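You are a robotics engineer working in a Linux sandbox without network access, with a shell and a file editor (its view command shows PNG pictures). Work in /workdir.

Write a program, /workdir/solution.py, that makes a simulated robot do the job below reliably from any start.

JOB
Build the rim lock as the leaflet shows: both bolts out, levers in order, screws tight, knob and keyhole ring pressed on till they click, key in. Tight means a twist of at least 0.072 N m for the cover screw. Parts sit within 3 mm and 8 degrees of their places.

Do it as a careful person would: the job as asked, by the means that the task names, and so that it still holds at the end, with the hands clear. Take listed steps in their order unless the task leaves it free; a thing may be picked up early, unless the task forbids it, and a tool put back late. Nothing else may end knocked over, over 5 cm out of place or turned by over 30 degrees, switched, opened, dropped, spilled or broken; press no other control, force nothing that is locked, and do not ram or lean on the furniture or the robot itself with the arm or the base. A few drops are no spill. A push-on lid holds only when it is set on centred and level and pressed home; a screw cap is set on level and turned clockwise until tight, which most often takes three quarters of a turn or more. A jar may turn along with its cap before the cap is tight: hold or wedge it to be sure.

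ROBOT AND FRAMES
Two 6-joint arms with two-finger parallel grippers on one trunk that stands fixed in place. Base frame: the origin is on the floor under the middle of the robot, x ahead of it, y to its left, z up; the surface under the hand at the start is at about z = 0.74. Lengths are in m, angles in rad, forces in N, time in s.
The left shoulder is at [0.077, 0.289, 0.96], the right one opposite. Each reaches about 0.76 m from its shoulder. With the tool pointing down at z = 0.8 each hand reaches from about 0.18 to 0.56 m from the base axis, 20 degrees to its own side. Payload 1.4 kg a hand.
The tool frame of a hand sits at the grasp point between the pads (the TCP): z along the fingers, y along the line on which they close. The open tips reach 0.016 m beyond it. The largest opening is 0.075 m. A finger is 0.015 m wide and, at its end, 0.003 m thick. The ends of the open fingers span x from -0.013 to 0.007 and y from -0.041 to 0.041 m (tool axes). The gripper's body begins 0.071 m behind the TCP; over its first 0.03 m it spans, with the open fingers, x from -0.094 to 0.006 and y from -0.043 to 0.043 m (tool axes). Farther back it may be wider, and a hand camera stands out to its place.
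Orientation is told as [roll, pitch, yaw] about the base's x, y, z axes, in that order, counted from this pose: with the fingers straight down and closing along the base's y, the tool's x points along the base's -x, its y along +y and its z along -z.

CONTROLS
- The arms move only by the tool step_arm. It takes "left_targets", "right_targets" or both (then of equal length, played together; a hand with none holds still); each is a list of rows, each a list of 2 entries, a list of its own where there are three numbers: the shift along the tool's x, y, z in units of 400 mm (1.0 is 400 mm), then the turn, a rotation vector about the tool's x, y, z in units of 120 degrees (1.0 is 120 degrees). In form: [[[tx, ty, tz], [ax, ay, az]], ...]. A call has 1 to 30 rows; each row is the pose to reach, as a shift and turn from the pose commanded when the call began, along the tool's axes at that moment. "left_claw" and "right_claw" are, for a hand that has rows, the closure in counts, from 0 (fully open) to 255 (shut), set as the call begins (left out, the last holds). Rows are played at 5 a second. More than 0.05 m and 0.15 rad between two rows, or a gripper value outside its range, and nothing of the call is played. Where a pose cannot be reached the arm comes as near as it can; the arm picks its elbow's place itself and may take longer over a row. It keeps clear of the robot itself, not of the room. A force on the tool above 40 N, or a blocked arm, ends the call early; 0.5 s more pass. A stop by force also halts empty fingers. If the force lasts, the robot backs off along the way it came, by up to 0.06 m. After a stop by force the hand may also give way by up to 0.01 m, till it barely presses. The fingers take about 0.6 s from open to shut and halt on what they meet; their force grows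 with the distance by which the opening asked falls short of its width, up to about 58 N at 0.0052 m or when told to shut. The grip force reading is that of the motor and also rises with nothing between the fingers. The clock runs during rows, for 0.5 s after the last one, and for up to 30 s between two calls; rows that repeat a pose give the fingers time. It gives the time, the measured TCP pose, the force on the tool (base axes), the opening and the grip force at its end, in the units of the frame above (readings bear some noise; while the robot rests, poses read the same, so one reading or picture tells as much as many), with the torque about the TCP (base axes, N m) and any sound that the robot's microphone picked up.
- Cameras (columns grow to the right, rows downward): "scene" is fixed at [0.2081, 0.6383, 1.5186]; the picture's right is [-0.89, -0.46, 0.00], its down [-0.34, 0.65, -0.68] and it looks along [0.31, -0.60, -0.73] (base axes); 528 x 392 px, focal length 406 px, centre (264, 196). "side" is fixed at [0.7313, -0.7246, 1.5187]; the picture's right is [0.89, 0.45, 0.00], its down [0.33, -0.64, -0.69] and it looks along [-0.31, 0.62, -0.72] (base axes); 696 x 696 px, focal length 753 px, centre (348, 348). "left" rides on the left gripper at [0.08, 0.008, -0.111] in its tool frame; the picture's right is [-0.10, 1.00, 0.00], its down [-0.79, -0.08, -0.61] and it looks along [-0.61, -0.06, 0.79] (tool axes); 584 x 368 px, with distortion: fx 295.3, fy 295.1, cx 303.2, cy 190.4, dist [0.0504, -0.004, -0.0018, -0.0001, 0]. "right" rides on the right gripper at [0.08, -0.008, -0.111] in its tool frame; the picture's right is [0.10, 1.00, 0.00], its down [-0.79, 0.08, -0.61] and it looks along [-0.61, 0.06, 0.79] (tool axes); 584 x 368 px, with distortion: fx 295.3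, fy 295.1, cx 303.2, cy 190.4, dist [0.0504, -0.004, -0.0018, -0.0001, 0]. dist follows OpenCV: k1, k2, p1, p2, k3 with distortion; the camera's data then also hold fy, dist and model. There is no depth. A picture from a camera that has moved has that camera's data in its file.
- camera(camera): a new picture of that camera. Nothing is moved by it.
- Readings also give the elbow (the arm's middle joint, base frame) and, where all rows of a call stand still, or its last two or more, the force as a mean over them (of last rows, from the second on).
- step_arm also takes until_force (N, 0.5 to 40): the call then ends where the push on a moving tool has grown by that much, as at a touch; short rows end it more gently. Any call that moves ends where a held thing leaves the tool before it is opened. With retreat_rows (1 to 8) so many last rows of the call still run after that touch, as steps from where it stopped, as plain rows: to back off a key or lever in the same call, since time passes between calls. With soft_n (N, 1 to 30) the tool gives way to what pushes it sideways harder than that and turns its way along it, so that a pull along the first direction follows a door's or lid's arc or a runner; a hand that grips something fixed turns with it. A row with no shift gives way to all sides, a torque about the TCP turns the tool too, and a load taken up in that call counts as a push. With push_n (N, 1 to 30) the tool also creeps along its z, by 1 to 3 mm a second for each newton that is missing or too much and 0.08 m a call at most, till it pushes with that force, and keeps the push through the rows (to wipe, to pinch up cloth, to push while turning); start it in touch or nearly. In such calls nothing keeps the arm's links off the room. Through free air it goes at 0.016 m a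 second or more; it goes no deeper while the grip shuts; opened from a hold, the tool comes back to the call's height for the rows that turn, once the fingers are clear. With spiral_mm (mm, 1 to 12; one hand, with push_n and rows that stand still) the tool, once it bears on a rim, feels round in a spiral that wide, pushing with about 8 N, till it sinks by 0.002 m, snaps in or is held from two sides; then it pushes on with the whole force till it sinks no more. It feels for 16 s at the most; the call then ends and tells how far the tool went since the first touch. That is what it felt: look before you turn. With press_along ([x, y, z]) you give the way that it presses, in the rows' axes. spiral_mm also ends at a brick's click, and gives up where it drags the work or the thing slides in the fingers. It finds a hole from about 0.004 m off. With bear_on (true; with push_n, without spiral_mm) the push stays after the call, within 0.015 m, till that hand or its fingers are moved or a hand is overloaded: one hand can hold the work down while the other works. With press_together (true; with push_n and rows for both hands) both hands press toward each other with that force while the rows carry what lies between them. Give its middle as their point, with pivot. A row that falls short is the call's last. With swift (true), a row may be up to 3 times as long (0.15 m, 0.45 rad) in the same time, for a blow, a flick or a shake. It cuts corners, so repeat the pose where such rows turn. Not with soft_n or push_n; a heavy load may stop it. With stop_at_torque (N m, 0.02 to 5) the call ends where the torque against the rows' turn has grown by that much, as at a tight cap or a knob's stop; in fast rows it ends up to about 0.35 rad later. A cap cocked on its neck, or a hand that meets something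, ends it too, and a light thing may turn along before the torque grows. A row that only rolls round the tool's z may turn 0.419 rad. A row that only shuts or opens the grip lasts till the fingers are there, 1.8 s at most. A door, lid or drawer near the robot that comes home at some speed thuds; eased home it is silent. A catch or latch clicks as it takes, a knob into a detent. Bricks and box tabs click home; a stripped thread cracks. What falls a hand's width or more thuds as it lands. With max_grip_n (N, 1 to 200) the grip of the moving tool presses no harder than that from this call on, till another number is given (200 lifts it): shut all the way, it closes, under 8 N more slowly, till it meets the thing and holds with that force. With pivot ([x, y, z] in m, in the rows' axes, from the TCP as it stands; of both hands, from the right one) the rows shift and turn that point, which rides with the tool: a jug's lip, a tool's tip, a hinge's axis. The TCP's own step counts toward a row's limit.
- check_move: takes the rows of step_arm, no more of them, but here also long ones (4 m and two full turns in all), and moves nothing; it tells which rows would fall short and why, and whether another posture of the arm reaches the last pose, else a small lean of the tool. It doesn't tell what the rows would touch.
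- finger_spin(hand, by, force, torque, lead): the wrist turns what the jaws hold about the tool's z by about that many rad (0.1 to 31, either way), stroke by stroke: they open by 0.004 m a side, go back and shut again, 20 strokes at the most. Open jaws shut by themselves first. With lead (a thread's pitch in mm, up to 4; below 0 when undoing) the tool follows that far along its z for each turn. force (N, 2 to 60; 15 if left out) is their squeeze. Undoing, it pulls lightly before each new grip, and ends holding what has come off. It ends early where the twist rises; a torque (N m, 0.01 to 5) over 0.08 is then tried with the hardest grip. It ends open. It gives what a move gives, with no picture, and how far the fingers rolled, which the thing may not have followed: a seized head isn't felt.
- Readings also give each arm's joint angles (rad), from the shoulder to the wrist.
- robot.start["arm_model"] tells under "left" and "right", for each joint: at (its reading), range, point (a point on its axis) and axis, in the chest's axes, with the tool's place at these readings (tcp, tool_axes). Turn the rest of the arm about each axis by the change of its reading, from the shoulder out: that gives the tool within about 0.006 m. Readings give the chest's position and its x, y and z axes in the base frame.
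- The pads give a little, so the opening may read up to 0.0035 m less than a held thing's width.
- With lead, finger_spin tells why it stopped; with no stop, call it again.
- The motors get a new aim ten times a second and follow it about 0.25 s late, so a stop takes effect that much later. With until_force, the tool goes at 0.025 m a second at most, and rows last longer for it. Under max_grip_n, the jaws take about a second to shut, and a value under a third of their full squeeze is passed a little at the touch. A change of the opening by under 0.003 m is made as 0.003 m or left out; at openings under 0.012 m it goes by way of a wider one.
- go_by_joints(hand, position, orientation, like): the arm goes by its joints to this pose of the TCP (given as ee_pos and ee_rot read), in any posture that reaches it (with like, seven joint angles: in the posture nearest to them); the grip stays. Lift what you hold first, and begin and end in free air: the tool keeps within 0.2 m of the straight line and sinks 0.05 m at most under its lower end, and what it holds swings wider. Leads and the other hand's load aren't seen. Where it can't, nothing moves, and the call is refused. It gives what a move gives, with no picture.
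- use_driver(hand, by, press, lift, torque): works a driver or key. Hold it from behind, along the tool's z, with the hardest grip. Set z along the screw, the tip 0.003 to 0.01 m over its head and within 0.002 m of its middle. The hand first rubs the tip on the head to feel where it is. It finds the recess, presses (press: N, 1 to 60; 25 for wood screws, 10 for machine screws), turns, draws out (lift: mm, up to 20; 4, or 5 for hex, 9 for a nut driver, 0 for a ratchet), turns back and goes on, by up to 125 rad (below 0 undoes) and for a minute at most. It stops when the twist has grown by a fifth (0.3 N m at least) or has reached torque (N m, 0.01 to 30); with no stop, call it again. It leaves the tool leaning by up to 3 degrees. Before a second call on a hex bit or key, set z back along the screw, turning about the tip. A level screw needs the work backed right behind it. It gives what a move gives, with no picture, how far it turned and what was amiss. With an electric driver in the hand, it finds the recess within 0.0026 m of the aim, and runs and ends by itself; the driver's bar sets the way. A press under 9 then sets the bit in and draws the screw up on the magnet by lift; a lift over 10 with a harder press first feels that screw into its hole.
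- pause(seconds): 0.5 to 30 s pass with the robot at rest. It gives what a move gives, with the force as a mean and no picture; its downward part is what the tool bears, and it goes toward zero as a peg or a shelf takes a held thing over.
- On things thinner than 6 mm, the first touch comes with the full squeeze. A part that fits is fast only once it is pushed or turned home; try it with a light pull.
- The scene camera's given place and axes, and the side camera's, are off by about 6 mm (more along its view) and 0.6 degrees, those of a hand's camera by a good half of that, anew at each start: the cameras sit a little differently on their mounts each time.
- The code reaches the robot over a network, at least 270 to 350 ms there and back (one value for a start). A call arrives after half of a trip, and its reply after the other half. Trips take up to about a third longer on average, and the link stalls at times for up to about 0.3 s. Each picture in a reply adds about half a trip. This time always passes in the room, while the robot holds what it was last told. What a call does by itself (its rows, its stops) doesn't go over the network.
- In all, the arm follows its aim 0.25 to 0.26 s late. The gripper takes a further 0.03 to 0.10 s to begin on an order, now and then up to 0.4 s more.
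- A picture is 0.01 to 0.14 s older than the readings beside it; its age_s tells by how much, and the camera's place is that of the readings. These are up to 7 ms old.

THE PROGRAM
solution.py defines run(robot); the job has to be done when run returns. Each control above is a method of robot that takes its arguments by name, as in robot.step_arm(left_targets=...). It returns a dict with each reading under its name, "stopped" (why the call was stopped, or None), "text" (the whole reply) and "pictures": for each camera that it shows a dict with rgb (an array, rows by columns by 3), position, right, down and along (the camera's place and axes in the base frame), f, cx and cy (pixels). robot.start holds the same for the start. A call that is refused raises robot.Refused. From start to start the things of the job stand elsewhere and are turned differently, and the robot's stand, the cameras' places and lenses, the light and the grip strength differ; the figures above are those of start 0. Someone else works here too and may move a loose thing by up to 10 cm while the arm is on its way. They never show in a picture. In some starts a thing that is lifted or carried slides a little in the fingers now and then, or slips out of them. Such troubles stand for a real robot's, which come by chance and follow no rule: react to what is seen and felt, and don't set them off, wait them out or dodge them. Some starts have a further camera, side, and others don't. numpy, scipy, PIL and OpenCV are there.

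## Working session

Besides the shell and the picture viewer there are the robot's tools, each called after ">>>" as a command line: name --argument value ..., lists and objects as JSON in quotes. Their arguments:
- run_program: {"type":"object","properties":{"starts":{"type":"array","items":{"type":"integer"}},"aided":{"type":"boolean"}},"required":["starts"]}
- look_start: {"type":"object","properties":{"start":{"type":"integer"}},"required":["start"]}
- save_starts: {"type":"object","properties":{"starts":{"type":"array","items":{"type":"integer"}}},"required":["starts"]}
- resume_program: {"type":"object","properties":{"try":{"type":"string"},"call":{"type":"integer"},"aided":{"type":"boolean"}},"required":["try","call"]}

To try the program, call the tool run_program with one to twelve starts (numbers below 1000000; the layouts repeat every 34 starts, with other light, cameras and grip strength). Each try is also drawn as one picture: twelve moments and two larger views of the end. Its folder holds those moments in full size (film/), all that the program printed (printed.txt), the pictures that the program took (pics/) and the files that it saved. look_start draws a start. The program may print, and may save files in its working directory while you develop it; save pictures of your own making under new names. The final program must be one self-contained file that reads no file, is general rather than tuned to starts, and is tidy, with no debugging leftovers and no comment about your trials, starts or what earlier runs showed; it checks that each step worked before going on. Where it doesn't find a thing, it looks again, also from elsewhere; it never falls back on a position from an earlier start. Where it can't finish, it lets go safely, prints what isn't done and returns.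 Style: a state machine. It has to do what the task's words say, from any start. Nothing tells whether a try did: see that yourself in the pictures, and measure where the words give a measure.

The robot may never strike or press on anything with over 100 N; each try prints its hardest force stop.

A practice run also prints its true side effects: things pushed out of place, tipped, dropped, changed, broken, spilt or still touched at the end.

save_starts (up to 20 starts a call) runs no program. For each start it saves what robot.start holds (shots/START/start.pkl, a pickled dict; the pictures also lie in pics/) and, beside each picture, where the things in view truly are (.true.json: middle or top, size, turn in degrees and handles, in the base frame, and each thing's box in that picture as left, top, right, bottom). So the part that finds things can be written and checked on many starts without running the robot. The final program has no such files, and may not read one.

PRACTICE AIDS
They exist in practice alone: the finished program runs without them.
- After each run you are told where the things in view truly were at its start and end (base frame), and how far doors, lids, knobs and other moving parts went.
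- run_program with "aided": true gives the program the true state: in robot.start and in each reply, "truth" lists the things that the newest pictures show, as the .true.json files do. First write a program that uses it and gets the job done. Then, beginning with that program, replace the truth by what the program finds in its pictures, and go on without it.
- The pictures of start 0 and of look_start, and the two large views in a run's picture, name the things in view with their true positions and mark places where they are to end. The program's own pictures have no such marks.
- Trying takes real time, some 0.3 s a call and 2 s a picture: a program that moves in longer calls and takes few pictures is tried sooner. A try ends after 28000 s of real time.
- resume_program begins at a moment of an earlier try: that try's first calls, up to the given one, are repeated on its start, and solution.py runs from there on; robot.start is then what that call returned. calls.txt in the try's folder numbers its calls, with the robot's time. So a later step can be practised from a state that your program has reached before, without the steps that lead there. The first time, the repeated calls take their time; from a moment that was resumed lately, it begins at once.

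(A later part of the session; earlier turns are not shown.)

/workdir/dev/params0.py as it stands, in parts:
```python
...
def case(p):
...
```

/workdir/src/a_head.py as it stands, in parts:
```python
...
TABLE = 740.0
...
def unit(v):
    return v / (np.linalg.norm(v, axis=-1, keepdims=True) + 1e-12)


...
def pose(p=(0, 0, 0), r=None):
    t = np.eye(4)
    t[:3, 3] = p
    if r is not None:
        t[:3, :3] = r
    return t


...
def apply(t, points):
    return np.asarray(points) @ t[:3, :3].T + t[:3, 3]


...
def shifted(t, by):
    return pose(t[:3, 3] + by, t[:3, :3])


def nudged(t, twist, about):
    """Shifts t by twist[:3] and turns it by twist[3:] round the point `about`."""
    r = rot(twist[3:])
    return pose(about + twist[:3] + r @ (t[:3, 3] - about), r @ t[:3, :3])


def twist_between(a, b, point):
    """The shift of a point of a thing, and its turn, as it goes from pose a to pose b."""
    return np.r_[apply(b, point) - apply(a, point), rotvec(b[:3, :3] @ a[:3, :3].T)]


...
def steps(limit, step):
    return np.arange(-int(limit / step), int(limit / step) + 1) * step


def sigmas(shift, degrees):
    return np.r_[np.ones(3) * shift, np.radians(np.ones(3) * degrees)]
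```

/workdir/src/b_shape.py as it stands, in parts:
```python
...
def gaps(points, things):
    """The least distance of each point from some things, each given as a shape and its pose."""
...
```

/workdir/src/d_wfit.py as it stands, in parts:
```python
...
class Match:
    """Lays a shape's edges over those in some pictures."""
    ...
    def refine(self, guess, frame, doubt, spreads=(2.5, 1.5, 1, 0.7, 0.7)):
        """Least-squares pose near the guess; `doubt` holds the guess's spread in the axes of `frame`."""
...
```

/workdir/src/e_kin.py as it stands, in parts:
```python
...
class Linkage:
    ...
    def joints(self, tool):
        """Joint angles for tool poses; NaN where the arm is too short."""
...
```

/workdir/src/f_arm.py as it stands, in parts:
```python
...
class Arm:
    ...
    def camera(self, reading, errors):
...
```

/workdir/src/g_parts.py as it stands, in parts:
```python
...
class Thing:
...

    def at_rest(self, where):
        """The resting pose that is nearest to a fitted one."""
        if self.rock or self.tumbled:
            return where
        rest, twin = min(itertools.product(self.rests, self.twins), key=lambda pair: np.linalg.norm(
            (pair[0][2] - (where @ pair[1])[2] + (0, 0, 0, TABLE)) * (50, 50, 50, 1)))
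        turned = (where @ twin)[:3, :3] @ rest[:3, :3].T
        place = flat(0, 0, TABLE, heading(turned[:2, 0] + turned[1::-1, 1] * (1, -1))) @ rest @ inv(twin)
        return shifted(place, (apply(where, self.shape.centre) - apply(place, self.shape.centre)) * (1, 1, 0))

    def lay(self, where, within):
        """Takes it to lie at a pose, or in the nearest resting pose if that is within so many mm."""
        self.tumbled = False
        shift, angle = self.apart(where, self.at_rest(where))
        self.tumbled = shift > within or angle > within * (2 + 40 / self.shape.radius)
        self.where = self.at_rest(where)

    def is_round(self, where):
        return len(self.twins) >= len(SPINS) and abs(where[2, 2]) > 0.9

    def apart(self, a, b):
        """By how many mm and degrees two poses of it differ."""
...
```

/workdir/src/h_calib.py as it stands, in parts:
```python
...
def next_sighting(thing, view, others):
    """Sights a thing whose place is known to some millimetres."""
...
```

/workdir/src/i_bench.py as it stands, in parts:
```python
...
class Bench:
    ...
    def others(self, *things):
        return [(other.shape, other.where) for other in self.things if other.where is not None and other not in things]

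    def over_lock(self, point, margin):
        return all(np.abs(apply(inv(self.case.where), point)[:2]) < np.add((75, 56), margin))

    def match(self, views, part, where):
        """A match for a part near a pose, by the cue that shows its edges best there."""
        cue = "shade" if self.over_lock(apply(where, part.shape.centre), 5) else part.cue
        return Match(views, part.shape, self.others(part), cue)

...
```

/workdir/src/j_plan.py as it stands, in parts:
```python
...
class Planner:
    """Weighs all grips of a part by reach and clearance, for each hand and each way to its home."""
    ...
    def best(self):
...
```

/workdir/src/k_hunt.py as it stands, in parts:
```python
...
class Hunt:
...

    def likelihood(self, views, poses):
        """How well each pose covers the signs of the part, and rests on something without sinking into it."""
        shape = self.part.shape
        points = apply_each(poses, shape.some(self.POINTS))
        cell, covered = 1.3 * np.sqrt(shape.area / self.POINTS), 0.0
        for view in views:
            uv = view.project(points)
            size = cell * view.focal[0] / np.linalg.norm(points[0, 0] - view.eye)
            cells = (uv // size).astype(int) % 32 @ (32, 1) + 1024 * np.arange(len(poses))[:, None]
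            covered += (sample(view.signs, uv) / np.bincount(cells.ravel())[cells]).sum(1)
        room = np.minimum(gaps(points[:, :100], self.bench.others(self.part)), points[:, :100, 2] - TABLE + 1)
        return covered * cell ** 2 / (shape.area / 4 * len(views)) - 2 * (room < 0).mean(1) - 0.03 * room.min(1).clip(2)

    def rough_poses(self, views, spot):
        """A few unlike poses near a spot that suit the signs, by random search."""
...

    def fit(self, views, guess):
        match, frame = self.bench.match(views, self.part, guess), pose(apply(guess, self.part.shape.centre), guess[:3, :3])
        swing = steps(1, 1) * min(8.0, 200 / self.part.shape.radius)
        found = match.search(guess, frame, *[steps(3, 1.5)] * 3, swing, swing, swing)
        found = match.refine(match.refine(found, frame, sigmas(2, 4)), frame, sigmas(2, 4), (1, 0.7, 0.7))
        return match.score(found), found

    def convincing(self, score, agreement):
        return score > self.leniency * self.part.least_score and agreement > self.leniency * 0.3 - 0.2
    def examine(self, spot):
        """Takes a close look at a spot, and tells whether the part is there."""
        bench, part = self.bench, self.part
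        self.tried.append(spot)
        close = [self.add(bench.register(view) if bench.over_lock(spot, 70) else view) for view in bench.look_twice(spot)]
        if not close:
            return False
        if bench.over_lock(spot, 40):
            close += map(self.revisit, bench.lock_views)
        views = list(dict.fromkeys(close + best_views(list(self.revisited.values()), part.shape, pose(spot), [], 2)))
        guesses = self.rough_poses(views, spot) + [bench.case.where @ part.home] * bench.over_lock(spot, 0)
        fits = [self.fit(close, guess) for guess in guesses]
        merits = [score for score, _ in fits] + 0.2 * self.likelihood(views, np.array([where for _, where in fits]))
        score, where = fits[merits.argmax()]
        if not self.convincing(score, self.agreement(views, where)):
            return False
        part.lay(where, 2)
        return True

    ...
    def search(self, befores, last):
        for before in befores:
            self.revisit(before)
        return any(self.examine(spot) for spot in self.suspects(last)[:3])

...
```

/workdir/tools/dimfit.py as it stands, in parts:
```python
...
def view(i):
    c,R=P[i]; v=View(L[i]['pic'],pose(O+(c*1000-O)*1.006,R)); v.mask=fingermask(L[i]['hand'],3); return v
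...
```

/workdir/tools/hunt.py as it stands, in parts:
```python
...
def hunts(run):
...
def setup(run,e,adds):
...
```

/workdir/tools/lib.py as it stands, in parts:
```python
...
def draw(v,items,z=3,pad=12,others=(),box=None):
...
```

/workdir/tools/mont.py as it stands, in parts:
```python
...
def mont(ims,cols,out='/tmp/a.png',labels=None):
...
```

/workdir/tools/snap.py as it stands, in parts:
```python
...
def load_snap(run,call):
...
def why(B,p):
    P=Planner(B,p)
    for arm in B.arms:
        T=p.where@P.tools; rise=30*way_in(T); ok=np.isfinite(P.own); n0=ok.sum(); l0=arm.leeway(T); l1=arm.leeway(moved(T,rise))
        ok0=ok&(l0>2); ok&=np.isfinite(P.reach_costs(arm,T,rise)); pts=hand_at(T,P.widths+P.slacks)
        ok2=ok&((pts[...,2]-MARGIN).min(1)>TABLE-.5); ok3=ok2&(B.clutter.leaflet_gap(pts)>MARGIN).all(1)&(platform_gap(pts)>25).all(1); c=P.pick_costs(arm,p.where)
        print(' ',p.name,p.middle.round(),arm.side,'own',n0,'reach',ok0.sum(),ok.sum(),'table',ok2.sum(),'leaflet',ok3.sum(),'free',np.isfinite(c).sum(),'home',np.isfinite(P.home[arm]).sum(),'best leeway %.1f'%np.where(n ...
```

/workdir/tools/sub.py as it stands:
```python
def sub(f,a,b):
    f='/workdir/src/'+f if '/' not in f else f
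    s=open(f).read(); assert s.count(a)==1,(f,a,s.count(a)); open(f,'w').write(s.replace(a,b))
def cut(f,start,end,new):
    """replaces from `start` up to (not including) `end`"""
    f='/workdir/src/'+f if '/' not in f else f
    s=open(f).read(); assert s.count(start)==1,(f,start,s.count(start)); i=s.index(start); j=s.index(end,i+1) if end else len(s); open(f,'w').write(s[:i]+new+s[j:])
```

View /tmp/a.png

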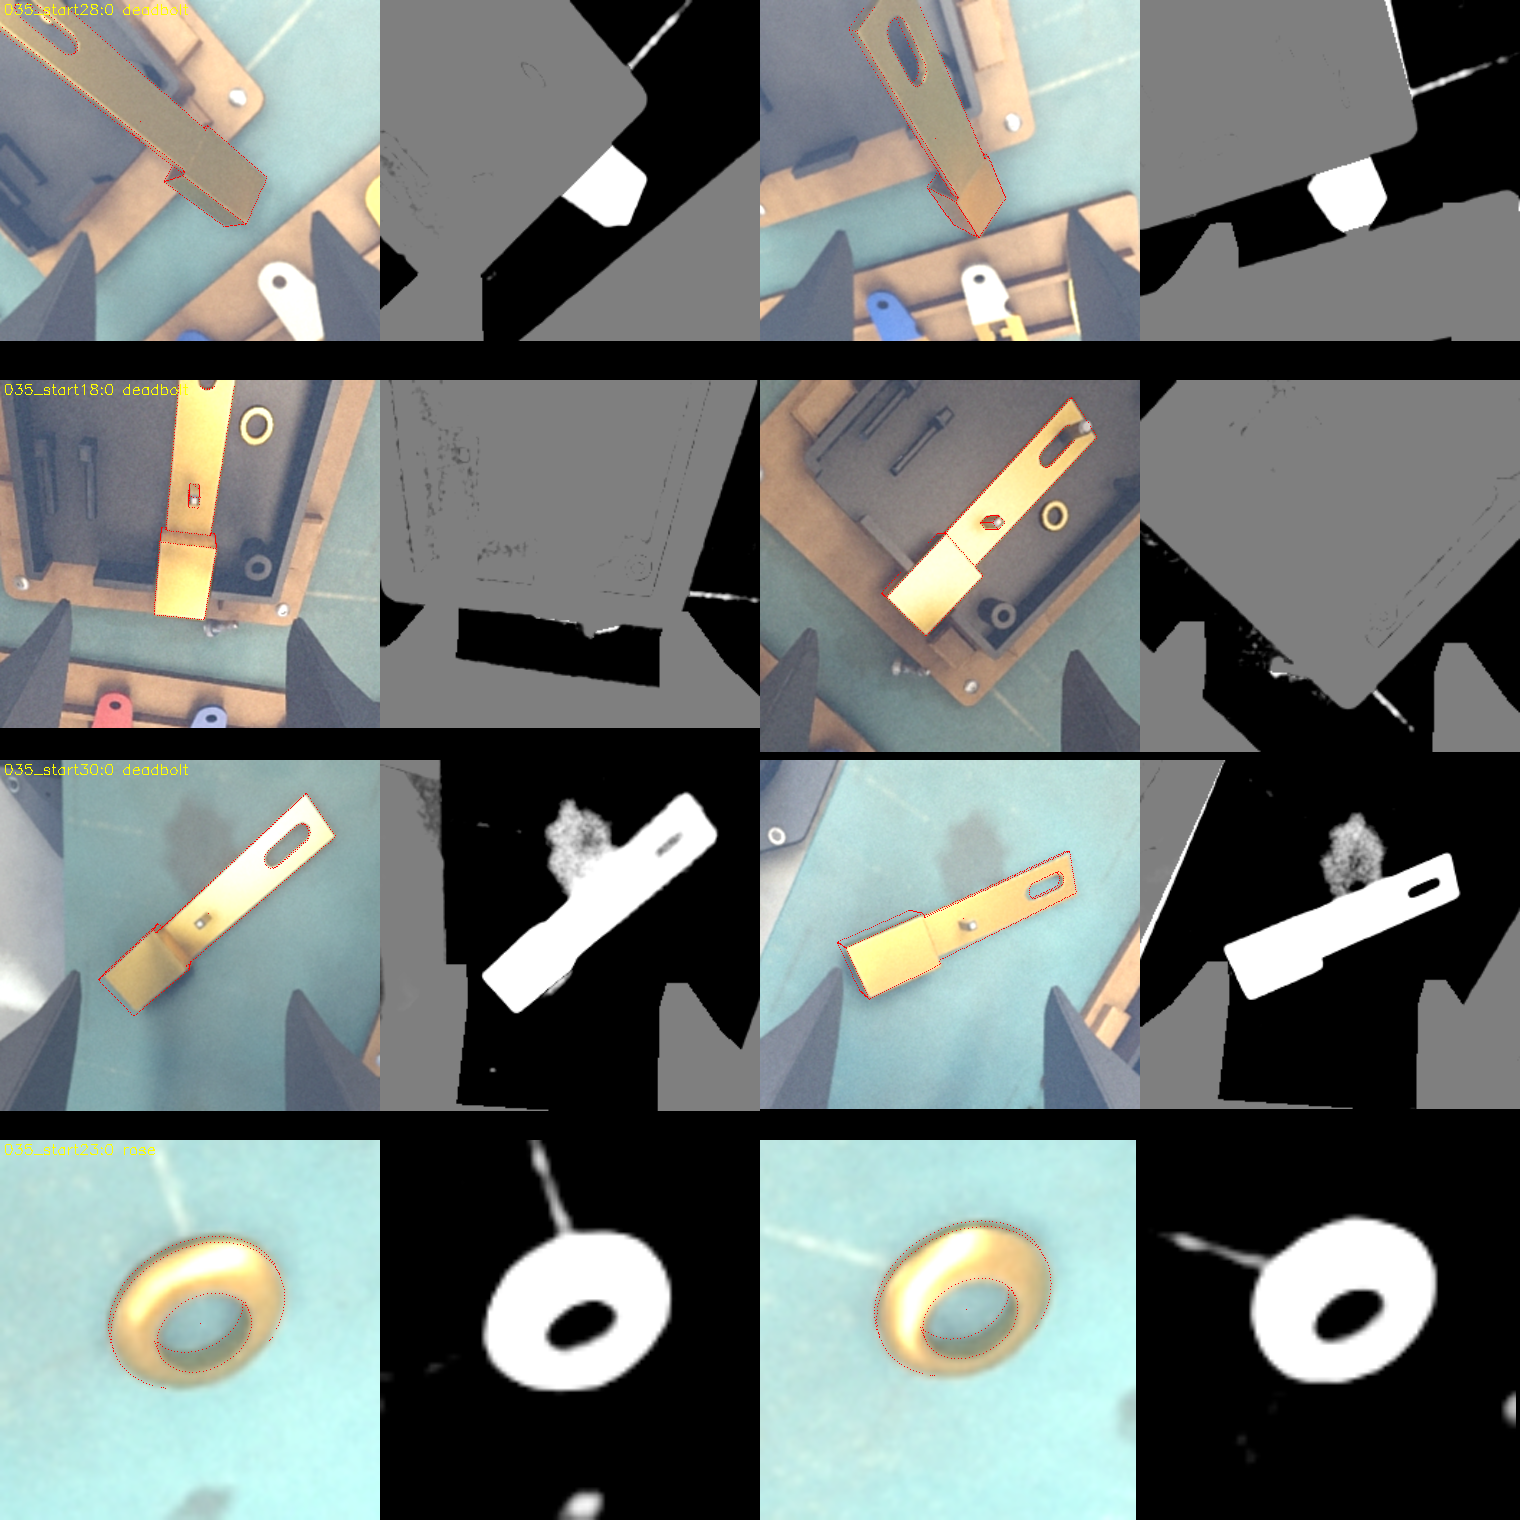

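```bash
cd /workdir && export OMP_NUM_THREADS=1; python3 - <<'E'
import sys; sys.path.insert(0,'tools')
from sub import *
sub('k_hunt.py','''        return match.score(found), found

    def convincing''','''        singles = [self.bench.match([view], self.part, found) for view in views]
        return np.mean([one.score(one.refine(found, frame, sigmas(1, 0.5), (1, 0.7, 0.7))) for one in singles]), found

    def convincing''')
sub('k_hunt.py','''        guesses = self.rough_poses(views, spot) + [bench.case.where @ part.home] * bench.over_lock(spot, 0)
        fits = [self.fit(close, guess) for guess in guesses]
        merits = [score for score, _ in fits] + 0.2 * self.likelihood(views, np.array([where for _, where in fits]))
        score, where = fits[merits.argmax()]
''','''        home, guesses = bench.case.where @ part.home, self.rough_poses(views, spot)
        guesses += [home] if bench.over_lock(spot, 0) else [part.nearest_rest(guess) for guess in guesses[:1] + guesses[-3:]]
        fits = [self.fit(close, guess) for guess in guesses]
        merits = ([score + 0.06 * (part.rests_at(where, 3) or part.apart(where, home) < (3,)) for score, where in fits]
                  + 0.2 * self.likelihood(views, np.array([where for _, where in fits])))
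        score, where = fits[merits.argmax()]
''')
cut('g_parts.py','''    def at_rest(self, where):''','''        rest, twin = min(''','''    def nearest_rest(self, where):
        """The resting pose that is nearest to a fitted one."""
''')
cut('g_parts.py','''    def lay(self, where, within):''','''    def is_round''','''    def rests_at(self, where, within):
        """Tells whether a pose is within about so many mm of a resting one."""
        shift, angle = self.apart(where, self.nearest_rest(where))
        return shift < within + self.rock and angle < within * (2 + 40 / self.shape.radius) + self.rock

    def at_rest(self, where):
        return where if self.rock or self.tumbled else self.nearest_rest(where)

    def lay(self, where, within):
        """Takes it to lie at a pose, or in the nearest resting pose if that is within so many mm."""
        self.tumbled = not self.rests_at(where, within)
        self.where = self.at_rest(where)

''')
sub('k_hunt.py',"part.apart(where, home) < (3,))","part.apart(where, home)[0] < 3)")
sub('k_hunt.py',"part.lay(where, 2)","part.lay(where, 2.5)")
E
timeout 500 python3 tools/hunt.py 035_start28 035_start18 035_start30 035_start23; timeout 500 python3 tools/plans.py $(seq 0 33) 2>&1 | cut -c1-250 | tail -50; cat tools/plans.py
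```

```text
  score 0.53 agreement 0.60
035_start28 0 deadbolt True 6.0 s 0.53 0.53 0.36 0.53 0.44 0.35 0.20 0.22 0.25 0.05 0.12 0.13 0.05 (array([479.49, -33.44, 780.04]), True, array([-0.49,  0.59, -0.64]))
  score 0.74 agreement 0.58
035_start18 0 deadbolt True 6.4 s 0.74 0.74 0.74 0.74 0.74 0.74 0.49 0.29 0.35 0.74 (array([ 497.06, -182.28,  761.58]), True, array([-0.01,  0.  ,  1.  ]))
  score 0.68 agreement 0.95
035_start30 0 deadbolt True 4.0 s 0.72 0.69 0.70 0.67 0.69 0.66 0.68 0.42 0.36 0.70 0.03 0.05 0.36 (array([ 356.28, -133.6 ,  745.34]), True, array([ 0.11, -0.16, -0.98]))
  score 0.67 agreement 0.98
035_start23 0 rose True 3.2 s 0.67 0.67 0.61 0.61 0.67 0.67 0.67 0.67 0.67 (array([713.37, 336.58, 743.8 ]), False, array([0., 0., 1.]))
0 dea:r2 red:r2 yel:r1 gre:l4 blu:r2 whi:r1 lat:r3 fol:r1 spr:r1 cov:r1 fir:l4 sec:l5 spi:l3 ros:l5 kno:l3 key:lH7 7s
1 dea:l2 red:l3 yel:r2 gre:lR9 blu:l3 whi:r2 lat:r5 fol:r1 spr:r2 cov:r1 fir:rR9 sec:lR7 spi:l2 ros:r2 kno:l3 key:lH7 9s
2 dea:rR4 red:l2 yel:r1 gre:l4 blu:l2 whi:r2 lat:r2 fol:r1 spr:r2 cov:r1 fir:l3 sec:lR7 spi:l2 ros:l4 kno:l2 key:lH7 8s
3 dea:r1 red:r2 yel:r1 gre:l4 blu:r2 whi:r1 lat:r3 fol:r1 spr:r1 cov:r1 fir:lR6 sec:l3 spi:r2 ros:r2 kno:l3 key:rH9 7s
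4 dea:r4 red:l1 yel:r1 gre:l2 blu:l2 whi:r1 lat:l3 fol:r2 spr:r2 cov:r2 fir:l4 sec:r3 spi:l1 ros:l3 kno:l1 key:lH7 7s
5 dea:r1 red:l3 yel:r2 gre:lR9 blu:l2 whi:r2 lat:r3 fol:r1 spr:r2 cov:r3 fir:l4 sec:l5 spi:l2 ros:l5 kno:l3 key:rH10 7s
6 dea:r1 red:l4 yel:r1 gre:rR9 blu:r2 whi:r1 lat:r2 fol:r1 spr:r1 cov:r2 fir:lR6 sec:lR11 spi:r2 ros:lR6 kno:r2 key:rH8 8s
7 dea:l2 red:r2 yel:r1 gre:l4 blu:r2 whi:r1 lat:r3 fol:r1 spr:r1 cov:r2 fir:r2 sec:l3 spi:l2 ros:l4 kno:l3 key:rH9 6s
8 dea:l1 red:l1 yel:l2 gre:lR8 blu:l2 whi:l2 lat:r5 fol:r1 spr:l2 cov:r3 fir:l3 sec:l3 spi:l1 ros:l2 kno:l2 key:lH7 7s
9 dea:r4 red:l2 yel:r2 gre:lR9 blu:l3 whi:r2 lat:r3 fol:r1 cov:r1 fir:rR7 sec:l3 spi:l2 ros:r2 key:r1 kno:l3 key:lH7 7s
10 dea:l2 red:l2 yel:r2 gre:lR9 blu:l3 whi:r2 lat:r2 fol:r4 spr:r3 cov:r2 fir:l3 sec:lR10 spi:l2 ros:l4 kno:l2 key:lH7 7s
11 dea:r1 red:l3 yel:r1 gre:lR9 blu:r3 whi:r2 lat:r3 fol:r1 spr:r1 cov:r1 fir:lR7 sec:r3 spi:r2 ros:l5 kno:r1 key:rH10 7s
12 dea:r1 red:r4 yel:r1 gre:rR9 blu:r2 whi:r1 lat:r3 fol:r1 spr:r2 cov:r1 fir:r3 sec:l4 spi:lR5 ros:r3 kno:lR4 key:lH7 8s
13 dea:l1 red:l3 yel:l2 gre:lR9 blu:l2 whi:l2 lat:rR6 fol:r2 spr:l2 cov:r4 fir:lR7 sec:l3 spi:l1 ros:l2 kno:l2 key:lH8 8s
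14 dea:lR4 red:l1 yel:l2 gre:l2 blu:l2 whi:l2 lat:r3 fol:r3 spr:r2 cov:r1 fir:lR7 sec:l3 spi:l1 ros:l3 kno:l1 key:rH8 9s
15 dea:r1 red:l2 yel:r1 gre:l3 blu:l2 whi:r2 lat:r3 fol:r1 spr:r1 cov:r1 fir:l5 sec:rR7 spi:l2 ros:l3 kno:l2 key:lH7 8s
16 dea:l2 red:l1 yel:l1 gre:l3 blu:l1 whi:l1 lat:l3 fol:r1 spr:l2 cov:r1 fir:l6 sec:l3 spi:l1 ros:l3 kno:l1 key:lH7 7s
17 dea:lR5 red:r2 yel:r1 gre:l3 blu:r1 whi:r1 lat:r2 fol:r1 spr:r5 cov:r1 fir:l4 sec:l3 spi:r2 ros:l4 kno:r1 key:lH6 7s
18 dea:r1 red:r2 yel:r1 gre:rR9 blu:r2 whi:r1 lat:r3 fol:r1 spr:rD[25.  0.]2 cov:r1 fir:r2 sec:lR11 spi:r4 ros:r5 kno:lR4 key:lH8 10s
19 dea:r1 red:r1 yel:r1 gre:r2 blu:r1 whi:r1 lat:r3 fol:r1 spr:r1 cov:r1 fir:r2 sec:l3 spi:r2 ros:r2 kno:l4 key:lH7 5s
20 dea:r2 red:l1 yel:l1 gre:l2 blu:l1 whi:l1 lat:lR6 fol:r3 spr:l2 cov:r1 fir:lR6 sec:l3 spi:l1 ros:l4 kno:l1 key:lH11 8s
  knob [749.  62. 764.] right own 9024 reach 0 0 table 0 leaflet 0 free 0 home 816 best leeway -57.3
  knob [749.  62. 764.] left own 9024 reach 114 114 table 12 leaflet 0 free 0 home 144 best leeway 14.8
21 dea:r1 red:r1 yel:r1 gre:r2 blu:r1 whi:r1 lat:r3 fol:r0 spr:r1 cov:r2 fir:l5 spi:r2 ros:r4 key:r0 kno:XXX key:lH8 9s
22 dea:l1 red:l3 yel:r2 gre:lR9 blu:l2 whi:l2 lat:r3 fol:r1 spr:r2 cov:r1 fir:l3 sec:l2 spi:l2 ros:l3 kno:l3 key:lH7 6s
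23 dea:r2 red:l4 yel:r2 gre:l4 blu:r3 whi:r2 lat:r4 fol:r1 spr:r2 cov:r1 fir:lR7 sec:lR7 spi:l3 ros:lD[-48.  27.]5 kno:l3 key:lH7 9s
24 dea:r1 red:r1 yel:r1 gre:l2 blu:r1 whi:r1 lat:r2 fol:r1 spr:r1 cov:r2 fir:l3 sec:lR6 spi:l1 ros:r2 kno:l1 key:lH7 8s
25 dea:l1 red:l1 yel:l2 gre:l3 blu:l2 whi:l2 lat:l4 fol:r1 spr:r2 cov:r1 fir:l3 sec:lR6 spi:l1 ros:l3 kno:l1 key:lH7 6s
26 dea:rR5 red:r2 yel:r1 gre:rR9 blu:r2 whi:r1 lat:r3 fol:r1 spr:r1 cov:r1 fir:l5 sec:r5 spi:r4 ros:r2 kno:r2 key:lH7 9s
27 dea:r2 red:l2 yel:r1 gre:l3 blu:l2 whi:r2 lat:r5 fol:r1 spr:r2 cov:r4 fir:lR7 sec:r3 spi:l2 ros:l4 kno:l3 key:lH7 7s
28 dea:l2 red:lR9 yel:r2 gre:lR10 blu:l3 whi:r3 lat:r3 fol:r1 spr:r4 cov:r2 fir:rD[-22. -13.]3 sec:l5 spi:l3 ros:lD[-90.   0.]6 kno:l3 key:lH7 10s
29 dea:r2 red:l3 yel:l3 gre:lR8 blu:l3 whi:l3 lat:r5 fol:l3 spr:r1 cov:r4 fir:lR8 sec:l3 spi:l3 ros:l5 kno:r1 key:lH7 8s
30 dea:r1 red:l4 yel:r2 gre:lR9 blu:l3 whi:r2 lat:r5 fol:r1 spr:r2 cov:r1 fir:lR6 sec:l3 spi:l3 ros:lD[-55.   0.]4 kno:l3 key:lH7 8s
31 dea:l2 red:l1 yel:l1 gre:l2 blu:l1 whi:l1 lat:r2 fol:r1 spr:l1 cov:r3 fir:l4 sec:l2 spi:l1 ros:l2 kno:l1 key:lH10 6s
32 dea:l1 red:l1 yel:l1 gre:l1 blu:l1 whi:l1 lat:lR5 fol:r1 cov:r1 fir:l3 sec:l4 spi:l1 ros:l2 key:r1 kno:l1 key:rH7 8s
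33 dea:lR5 red:l2 yel:r1 gre:l4 blu:l2 whi:r2 lat:r2 fol:r1 spr:r2 cov:r1 fir:r3 sec:r3 spi:l2 ros:l3 kno:l2 key:lH7 7s
import sys; sys.path.insert(0,'/workdir/tools')
from snap import *
for n in map(int,sys.argv[1:]):
    B=layout(n); out=[]; t0=time.time()
    for p in B.parts:
        if p.where is not None:
            try:
                pl=Planner(B,p).best()
                if not np.isfinite(pl.cost): raise Setback()
                kind='D%s'%pl.drag[:2].round() if pl.drag is not None else 'H' if pl.taker else 'R' if pl.stop is not None else ''
                out.append('%s:%s%s%.0f'%(p.name[:3],pl.arm.side[0],kind,pl.cost))
            except Setback as e: out.append(p.name[:3]+':XXX'); why(B,p)
        p.where=B.case.where@p.home
    print(n,' '.join(out),'%.0fs'%(time.time()-t0),flush=True)
```

```bash
cd /workdir && export OMP_NUM_THREADS=1; cat > /tmp/v.py <<'E'
import sys; sys.path.insert(0,'/workdir/tools')
from hunt import *
from snap import why
run='035_start30'; e,adds=hunts(run)[0]; B,H=setup(run,e,adds); H.examine(e[3]); p=H.part
L=H.likelihood(H.views,np.array([w for _,w in H.fits]))
for (s,w),l in zip(H.fits,L): print('%.2f %.2f'%(s,l),w[2,:3],apply(w,p.shape.centre),np.round(p.apart(w,p.nearest_rest(w)),1))
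job=load_snap('035_start21',91); B=job.bench; p=B.named['knob']; why(B,p); pl=Planner(B,p).best(); print(pl.cost,pl.grip and pl.grip.width,pl.drag)
E
python3 /tmp/v.py
```

```text
  score 0.68 agreement 0.95
0.72 1.56 [-0.    0.01  1.  ] [ 355.82 -132.35  757.66] [8.2 0.4]
0.69 1.69 [0.04 0.   1.  ] [ 355.82 -132.46  756.88] [7.4 2.4]
0.70 1.67 [0.03 0.   1.  ] [ 355.67 -132.62  757.06] [7.6 1.9]
0.67 1.70 [ 0.15  0.09 -0.98] [ 354.32 -132.7   746.84] [  2.7 169.8]
0.69 1.69 [0.04 0.01 1.  ] [ 355.82 -132.46  756.88] [7.4 2.4]
0.66 1.70 [ 0.14 -0.18 -0.97] [ 356.17 -133.99  746.24] [  3.3 166.8]
0.68 1.74 [ 0.11 -0.16 -0.98] [ 356.28 -133.6   745.34] [  4.2 168.7]
0.42 1.05 [-0.17  0.03 -0.98] [ 355.58 -133.8   741.2 ] [  8.3 170. ]
0.36 0.96 [-0.25 -0.02  0.97] [ 357.33 -132.14  752.89] [ 3.4 14.3]
0.70 1.66 [0.03 0.01 1.  ] [ 355.68 -132.59  757.07] [7.6 1.7]
0.03 -1.68 [-0.14 -0.06  0.99] [ 356.29 -135.29  746.71] [2.8 8.6]
0.05 -0.75 [ 0.06 -0.01  1.  ] [ 355.2  -137.92  751.65] [2.2 3.3]
0.36 0.97 [-0.25 -0.02  0.97] [ 357.33 -132.14  752.88] [ 3.4 14.3]
  knob [755.  59. 764.] right own 9024 reach 0 0 table 0 leaflet 0 free 0 home 816 best leeway -57.3
  knob [755.  59. 764.] left own 9024 reach 81 81 table 6 leaflet 6 free 6 home 96 best leeway 11.9
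11.098741568584304 41.3 None
```

```bash
cd /workdir && export OMP_NUM_THREADS=1; cat runs/035_start30/printed.txt | tail -5; grep -v "travel\|opening" runs/035_start30/log.txt | sed -n 1,30p | cut -c1-200; cat > /tmp/v.py <<'E'
import sys; sys.path.insert(0,'/workdir/tools')
from hunt import *
run='035_start30'; e,adds=hunts(run)[0]; B,H=setup(run,e,adds); p=H.part
for a in B.arms: print(a.side,np.degrees(a.errors[:6]),a.errors[6:10]*1e5,a.errors[10:13],np.degrees(a.errors[13:16]),a.errors[16:19],np.degrees(a.errors[19:]))
for v in H.views:
    print(v.vid,v.side,v.eye)
    for t in B.things:
        if t.where is not None and t.colour!='steel' and (s:=next_sighting(t,v,B.others(t))): print('   ',t.name,'%.2f'%s.score,twist_between(t.where,v.camera@s.seen,t.shape.centre)*[1,1,1,57,57,57])
mont([v.rgb for v in H.views],2)
E
python3 /tmp/v.py
```

```text
pick: the deadbolt is not where it was
EXC find deadbolt TypeError("can't multiply sequence by non-int of type 'numpy.bool'")
calls 111 sim 307 real 505 fitted 0
   0    0.0 == survey None (real 0 s, cpu 2 s)
  90  262.3    track v[87] CASE score 0.53 moved [0.6 -0.0 0.2][-0.1 -0.2 -0.1]
  90  262.3    track v[90] CASE score 0.56 moved [-0.7 -0.4 0.4][-0.2 0.1 0.1]
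  90  262.3 == next_part None (real 458 s, cpu 112 s)
  90  262.3 FAR first screw 606.6441815214786
  90  262.3 == examine deadbolt (real 458 s, cpu 112 s)
  90  262.3 == choose deadbolt (real 458 s, cpu 112 s)
  90  262.3    plan right cost 1.3 width 24 at [363.0 -69.8 749.5] tilt 15° direct
  90  262.3 == pick deadbolt (real 458 s, cpu 112 s)
  95  277.8    track v[95] DEADBOLT score 0.10 moved [7.1 -6.8 -0.0][0.0 -0.4 9.4]
  95  277.8 SETBACK pick deadbolt Setback('the deadbolt is not where it was')
  95  277.8 == recover deadbolt (real 473 s, cpu 112 s)
  98  282.9 == find deadbolt (real 477 s, cpu 112 s)
 105  296.1    suspects [348.0 -137.0] last [363.0 -69.8 749.5]
 105  296.1    EXAMINE [348.0 -137.0 752.0]
 111  307.4 SETBACK find deadbolt Traceback (most recent call last):
  File "solution.py", line 2587, in traced
    try: return state()
                ~~~~~^^
  File "solution.py", line 2515, in find
    if not Hunt(self.bench, part, self.leniency).find(self.last_seen):
           ~~~~~~~~~~~~~~~~~~~~~~~~~~~~~~~~~~~~~~~~~~^^^^^^^^^^^^^^^^
  File "solution.py", line 2189, in find
    if self.search(first, last) or self.search(bench.lock_views + bench.bench_views, last):
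       ~~~~~~~~~~~^^^^^^^^^^^^^
  File "solution.py", line 2182, in search
    return any(self.examine(spot) for spot in self.suspects(last)[:3])
  File "solution.py", line 2182, in <genexpr>
    return any(self.examine(spot) for spot in self.suspects(last)[:3])
               ~~~~~~~~~~~~^^^^^^
right [ 1.48 -0.91 -0.04 -1.   -1.3  -2.52] [ 3.78  4.74  5.31 18.94] [-0.07  0.01 -0.68] [-0.06  0.04  0.14] [ 1.26 -0.87  1.44] [-0.04 -0.44  0.18]
left [ 0.77  0.41 -2.2   2.95  1.08  0.08] [ 1.57  9.04  0.18 11.03] [ 0.07  0.15 -0.15] [ 0.1  -0.03 -0.05] [-1.25  0.67 -1.11] [-0.03 -0.38  0.09]
102 right [ 212.4  -128.99 1065.81]
    spindle stand 0.69 [ 2.48  1.72 -1.31  0.29 -0.66  0.46]
    yellow lever 0.62 [ 2.64  2.7  -3.77  0.46 -0.5   0.45]
    white lever 0.51 [ 3.91  2.34 -3.49  0.37  0.17  1.79]
105 right [ 333.11  -50.52 1060.89]
    case 0.42 [ 0.05 -0.17 -0.33 -0.21  0.11 -0.13]
    lever rack 0.57 [ 7.2   1.88 -6.42  2.13  0.14 -0.02]
    spindle stand 0.71 [ 1.92  1.04 -1.98  0.2  -0.59 -0.01]
    red lever 0.56 [ 2.19  1.22 -2.88  1.68 -0.2   1.34]
    green lever 0.48 [ 0.14  0.04  0.06  0.82 -0.76 -0.55]
    blue lever 0.58 [ 0.14 -0.18 -0.    1.42 -0.74  0.69]
    white lever 0.66 [ 1.66  0.5  -4.53 -0.48 -0.45 -0.46]
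    follower 0.63 [ 0.04 -1.33 -1.41 -0.88 -0.05  0.38]
108 right [385.7  -91.92 944.35]
111 right [ 293.61 -153.79  942.36]
    case 0.54 [ 2.75 -0.21  2.34 -0.02 -0.48 -0.01]
```

View /tmp/a.png

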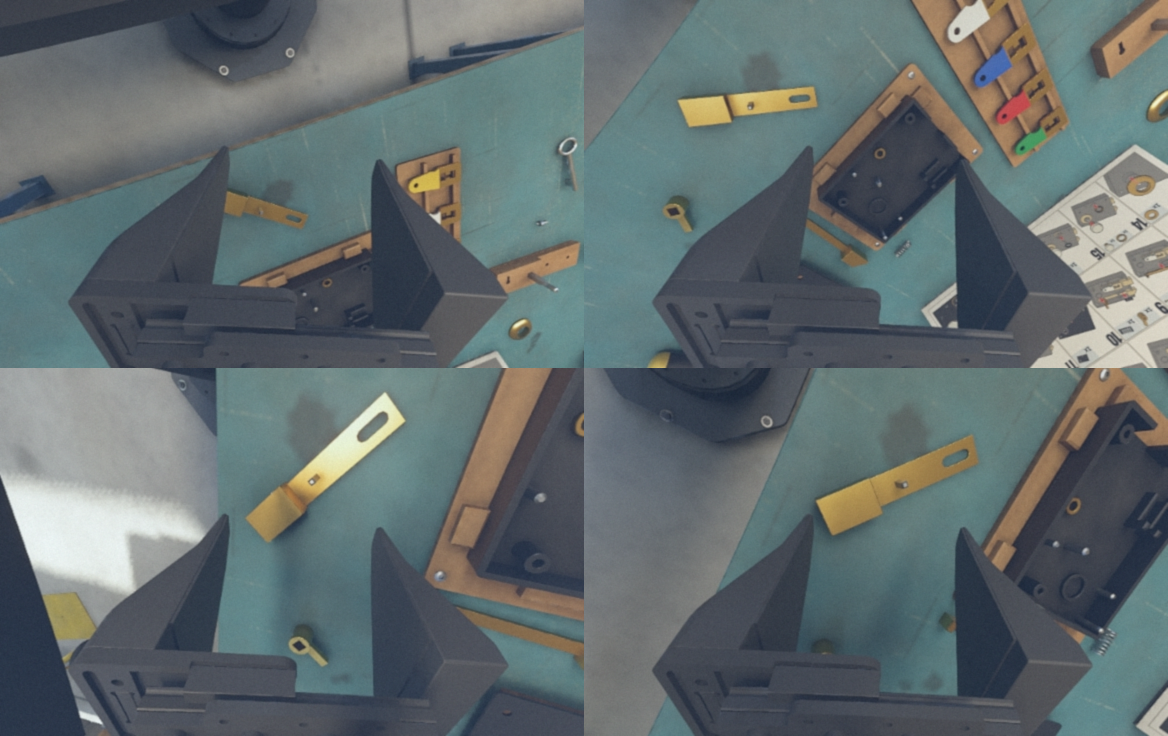

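```bash
cd /workdir && export OMP_NUM_THREADS=1; cat > /tmp/v.py <<'E'
import sys; sys.path.insert(0,'/workdir/tools')
from hunt import *
run='035_start30'; e,adds=hunts(run)[0]; B,H=setup(run,e,adds); p=H.part; H.examine(e[3]); W=H.fits[0][1]; a=B.arms[0]; ims=[]
for v in H.views:
    print(v.vid,'registered by',twist_between(a.camera(v.reading,a.errors),v.camera,(0,0,200))*[1,1,1,57,57,57],'joints',np.degrees(a.linkage.joints(v.reading)).round())
    v.camera=a.camera(v.reading,a.errors)
    for t,w in ((p,W),(B.named['follower'],B.named['follower'].where)):
        m=Match([v],t.shape); fr=pose(apply(w,t.shape.centre)); f=m.search(w,fr,steps(8,1),steps(8,1),steps(10,2),[0],[0],[0]); f=m.refine(m.refine(f,fr,sigmas(5,2)),fr,sigmas(5,2)); print('    ',t.name,'%.2f'%m.score(f),apply(f,t.shape.centre),f[2,:3])
        if t is p: ims.append(draw(v,[(p.shape,f)],500))
mont(ims,2)
E
python3 /tmp/v.py
```

```text
  score 0.68 agreement 0.95
102 registered by [0. 0. 0. 0. 0. 0.] joints [ 23.  13.   4. -10.  24. -39.]
     deadbolt 0.65 [ 354.72 -133.06  749.75] [-0.03  0.05  1.  ]
     follower 0.00 [ 373.46 -276.58  748.94] [ 0. -0.  1.]
105 registered by [0. 0. 0. 0. 0. 0.] joints [ 21.  25. -17. -18.  15. -68.]
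     deadbolt 0.72 [ 354.88 -132.65  749.65] [-0.02  0.03  1.  ]
     follower 0.63 [ 373.55 -278.24  747.32] [ 0.02 -0.03  1.  ]
108 registered by [0. 0. 0. 0. 0. 0.] joints [ 11.  33.   1. -20.  14. -97.]
     deadbolt 0.75 [ 355.21 -132.64  751.37] [-0.01  0.    1.  ]
     follower 0.00 [ 373.46 -276.58  748.94] [ 0. -0.  1.]
111 registered by [0. 0. 0. 0. 0. 0.] joints [  3.  23.  25. -52.  26. -66.]
     deadbolt 0.70 [ 357.65 -132.6   750.06] [-0.02  0.02  1.  ]
     follower 0.00 [ 373.46 -276.58  748.94] [ 0. -0.  1.]
```

View /tmp/a.png

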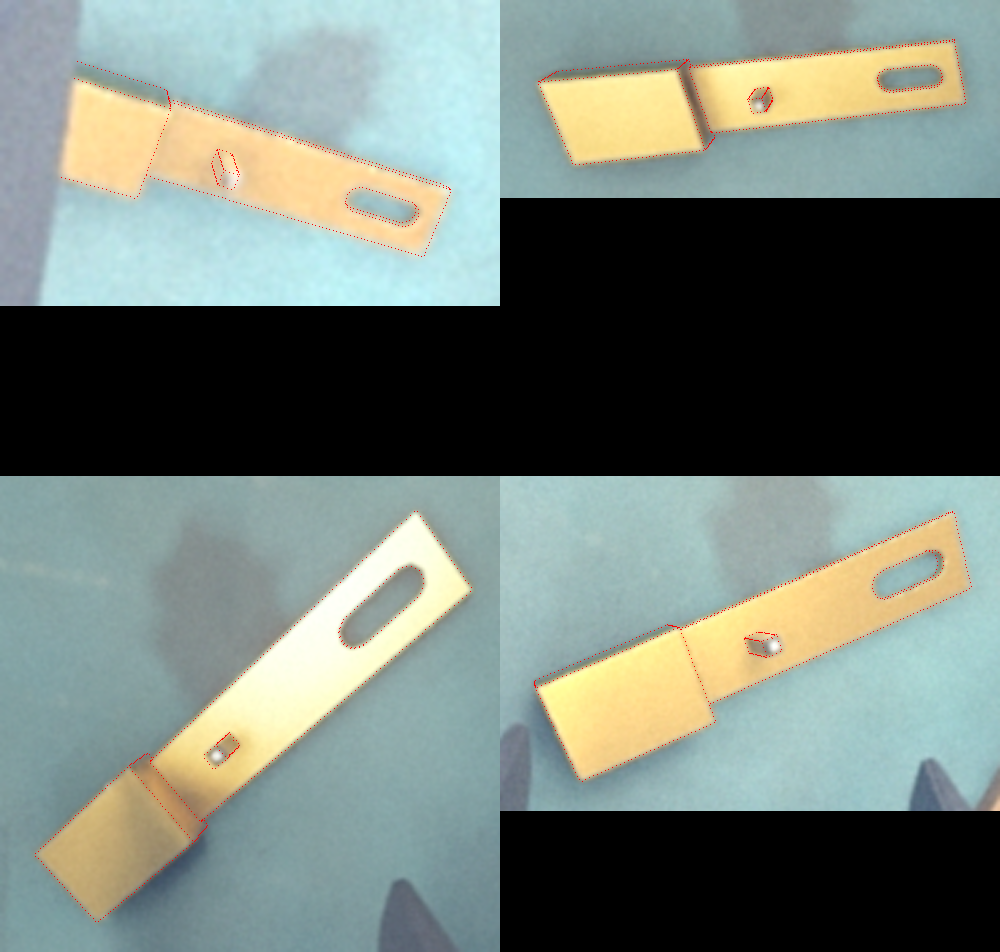

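```bash
cd /workdir && export OMP_NUM_THREADS=1; python3 - <<'E'
import sys; sys.path.insert(0,'tools')
from sub import *
cut('k_hunt.py',"    def fit(self, views, guess):","    def convincing",'''    def settled(self, views, where):
        """Slides a pose along the line of sight till it rests on something, since pictures tell distances poorly."""
        points, slides = apply(where, self.part.shape.skin), steps(10, 0.5)
        sight = unit(sum(unit(view.eye - points.mean(0)) for view in views))
        room = self.room(points + slides[:, None, None] * sight).min(1)
        return shifted(where, sight * slides[np.argmin(np.abs(room - 0.3).clip(0.6) + np.abs(slides) / 4)])

    def fit(self, views, guess):
        """Score and pose of the best fit near a guess. Each camera may be a little off by itself."""
        part, centre = self.part, self.part.shape.centre
        match, frame = self.bench.match(views, part, guess), pose(apply(guess, centre), guess[:3, :3])
        swing = steps(1, 1) * min(8.0, 200 / part.shape.radius)
        found = match.search(guess, frame, *[steps(3, 1.5)] * 3, swing, swing, swing)
        found = self.settled(views, match.refine(match.refine(found, frame, sigmas(2, 4)), frame, sigmas(2, 4), (1, 0.7, 0.7)))
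        matches = [self.bench.match([view], part, found) for view in views]
        fits = [match.refine(found, pose(apply(found, centre)), sigmas((1.5, 1.5, 0.5), 1.5)) for match in matches]
        twist = np.mean([twist_between(found, fit, centre) for fit in fits], axis=0)
        return np.mean([match.score(fit) for match, fit in zip(matches, fits)]), nudged(found, twist, apply(found, centre))

''')
sub('k_hunt.py',"        room = np.minimum(gaps(points[:, :100], self.bench.others(self.part)), points[:, :100, 2] - TABLE + 1)\n","        room = self.room(points[:, :100] + Z)\n")
sub('k_hunt.py',"    def likelihood(self",'''    def room(self, points):
        return np.minimum(gaps(points, self.bench.others(self.part)), points[..., 2] - TABLE)

    def likelihood(self''')
E
timeout 500 python3 tools/hunt.py 035_start28 035_start18 035_start30 035_start23
```

```text
  score 0.54 agreement 0.61
035_start28 0 deadbolt True 5.9 s 0.54 0.28 0.33 0.39 0.30 0.36 0.18 0.20 0.28 0.06 0.12 0.11 0.08 (array([479.44, -33.3 , 779.24]), True, array([-0.48,  0.6 , -0.64]))
  score 0.74 agreement 0.58
035_start18 0 deadbolt True 6.3 s 0.74 0.74 0.74 0.74 0.69 0.68 0.50 0.30 0.42 0.74 (array([ 497.08, -182.27,  761.4 ]), True, array([-0.01, -0.  ,  1.  ]))
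  score 0.72 agreement 0.96
035_start30 0 deadbolt True 3.6 s 0.72 0.72 0.72 0.61 0.72 0.61 0.63 0.33 0.32 0.72 0.03 0.05 0.32 (array([ 356.42, -132.63,  749.5 ]), False, array([0., 0., 1.]))
  score 0.67 agreement 0.98
035_start23 0 rose True 2.7 s 0.67 0.67 0.53 0.53 0.67 0.67 0.67 0.67 0.67 (array([712.91, 336.73, 743.8 ]), False, array([0., 0., 1.]))
```

```bash
cd /workdir && export OMP_NUM_THREADS=1; python3 - <<'E'
import sys; sys.path.insert(0,'tools')
from sub import *
cut('k_hunt.py',"    def fit(self, views, guess):","    def convincing",'''    def polished(self, views, where):
        """Score and mean pose of the fits to each picture by itself, since each camera may be a little off."""
        centre = self.part.shape.centre
        matches = [self.bench.match([view], self.part, where) for view in views]
        fits = [match.refine(where, pose(apply(where, centre)), sigmas((1.5, 1.5, 0.5), 1.5)) for match in matches]
        twist = np.mean([twist_between(where, fit, centre) for fit in fits], axis=0)
        return np.mean([match.score(fit) for match, fit in zip(matches, fits)]), nudged(where, twist, apply(where, centre))

    def fit(self, views, guess):
        match, frame = self.bench.match(views, self.part, guess), pose(apply(guess, self.part.shape.centre), guess[:3, :3])
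        swing = steps(1, 1) * min(8.0, 200 / self.part.shape.radius)
        found = match.search(guess, frame, *[steps(3, 1.5)] * 3, swing, swing, swing)
        found = match.refine(match.refine(found, frame, sigmas(2, 4)), frame, sigmas(2, 4), (1, 0.7, 0.7))
        resting, floating = self.polished(views, self.settled(views, found)), self.polished(views, found)
        return resting if resting[0] > 0.85 * floating[0] else floating

''')
E
timeout 500 python3 tools/hunt.py 035_start28 035_start30; python3 tools/mk.py --stop "_TAP[0].t > 4200 or job.setbacks > 5"
```

```text
  score 0.54 agreement 0.61
035_start28 0 deadbolt True 7.1 s 0.54 0.28 0.33 0.39 0.30 0.36 0.18 0.20 0.28 0.06 0.12 0.11 0.08 (array([479.44, -33.3 , 779.24]), True, array([-0.48,  0.6 , -0.64]))
  score 0.72 agreement 0.96
035_start30 0 deadbolt True 4.5 s 0.72 0.72 0.72 0.61 0.72 0.61 0.63 0.42 0.38 0.72 0.03 0.05 0.38 (array([ 356.42, -132.63,  749.5 ]), False, array([0., 0., 1.]))
143166
```

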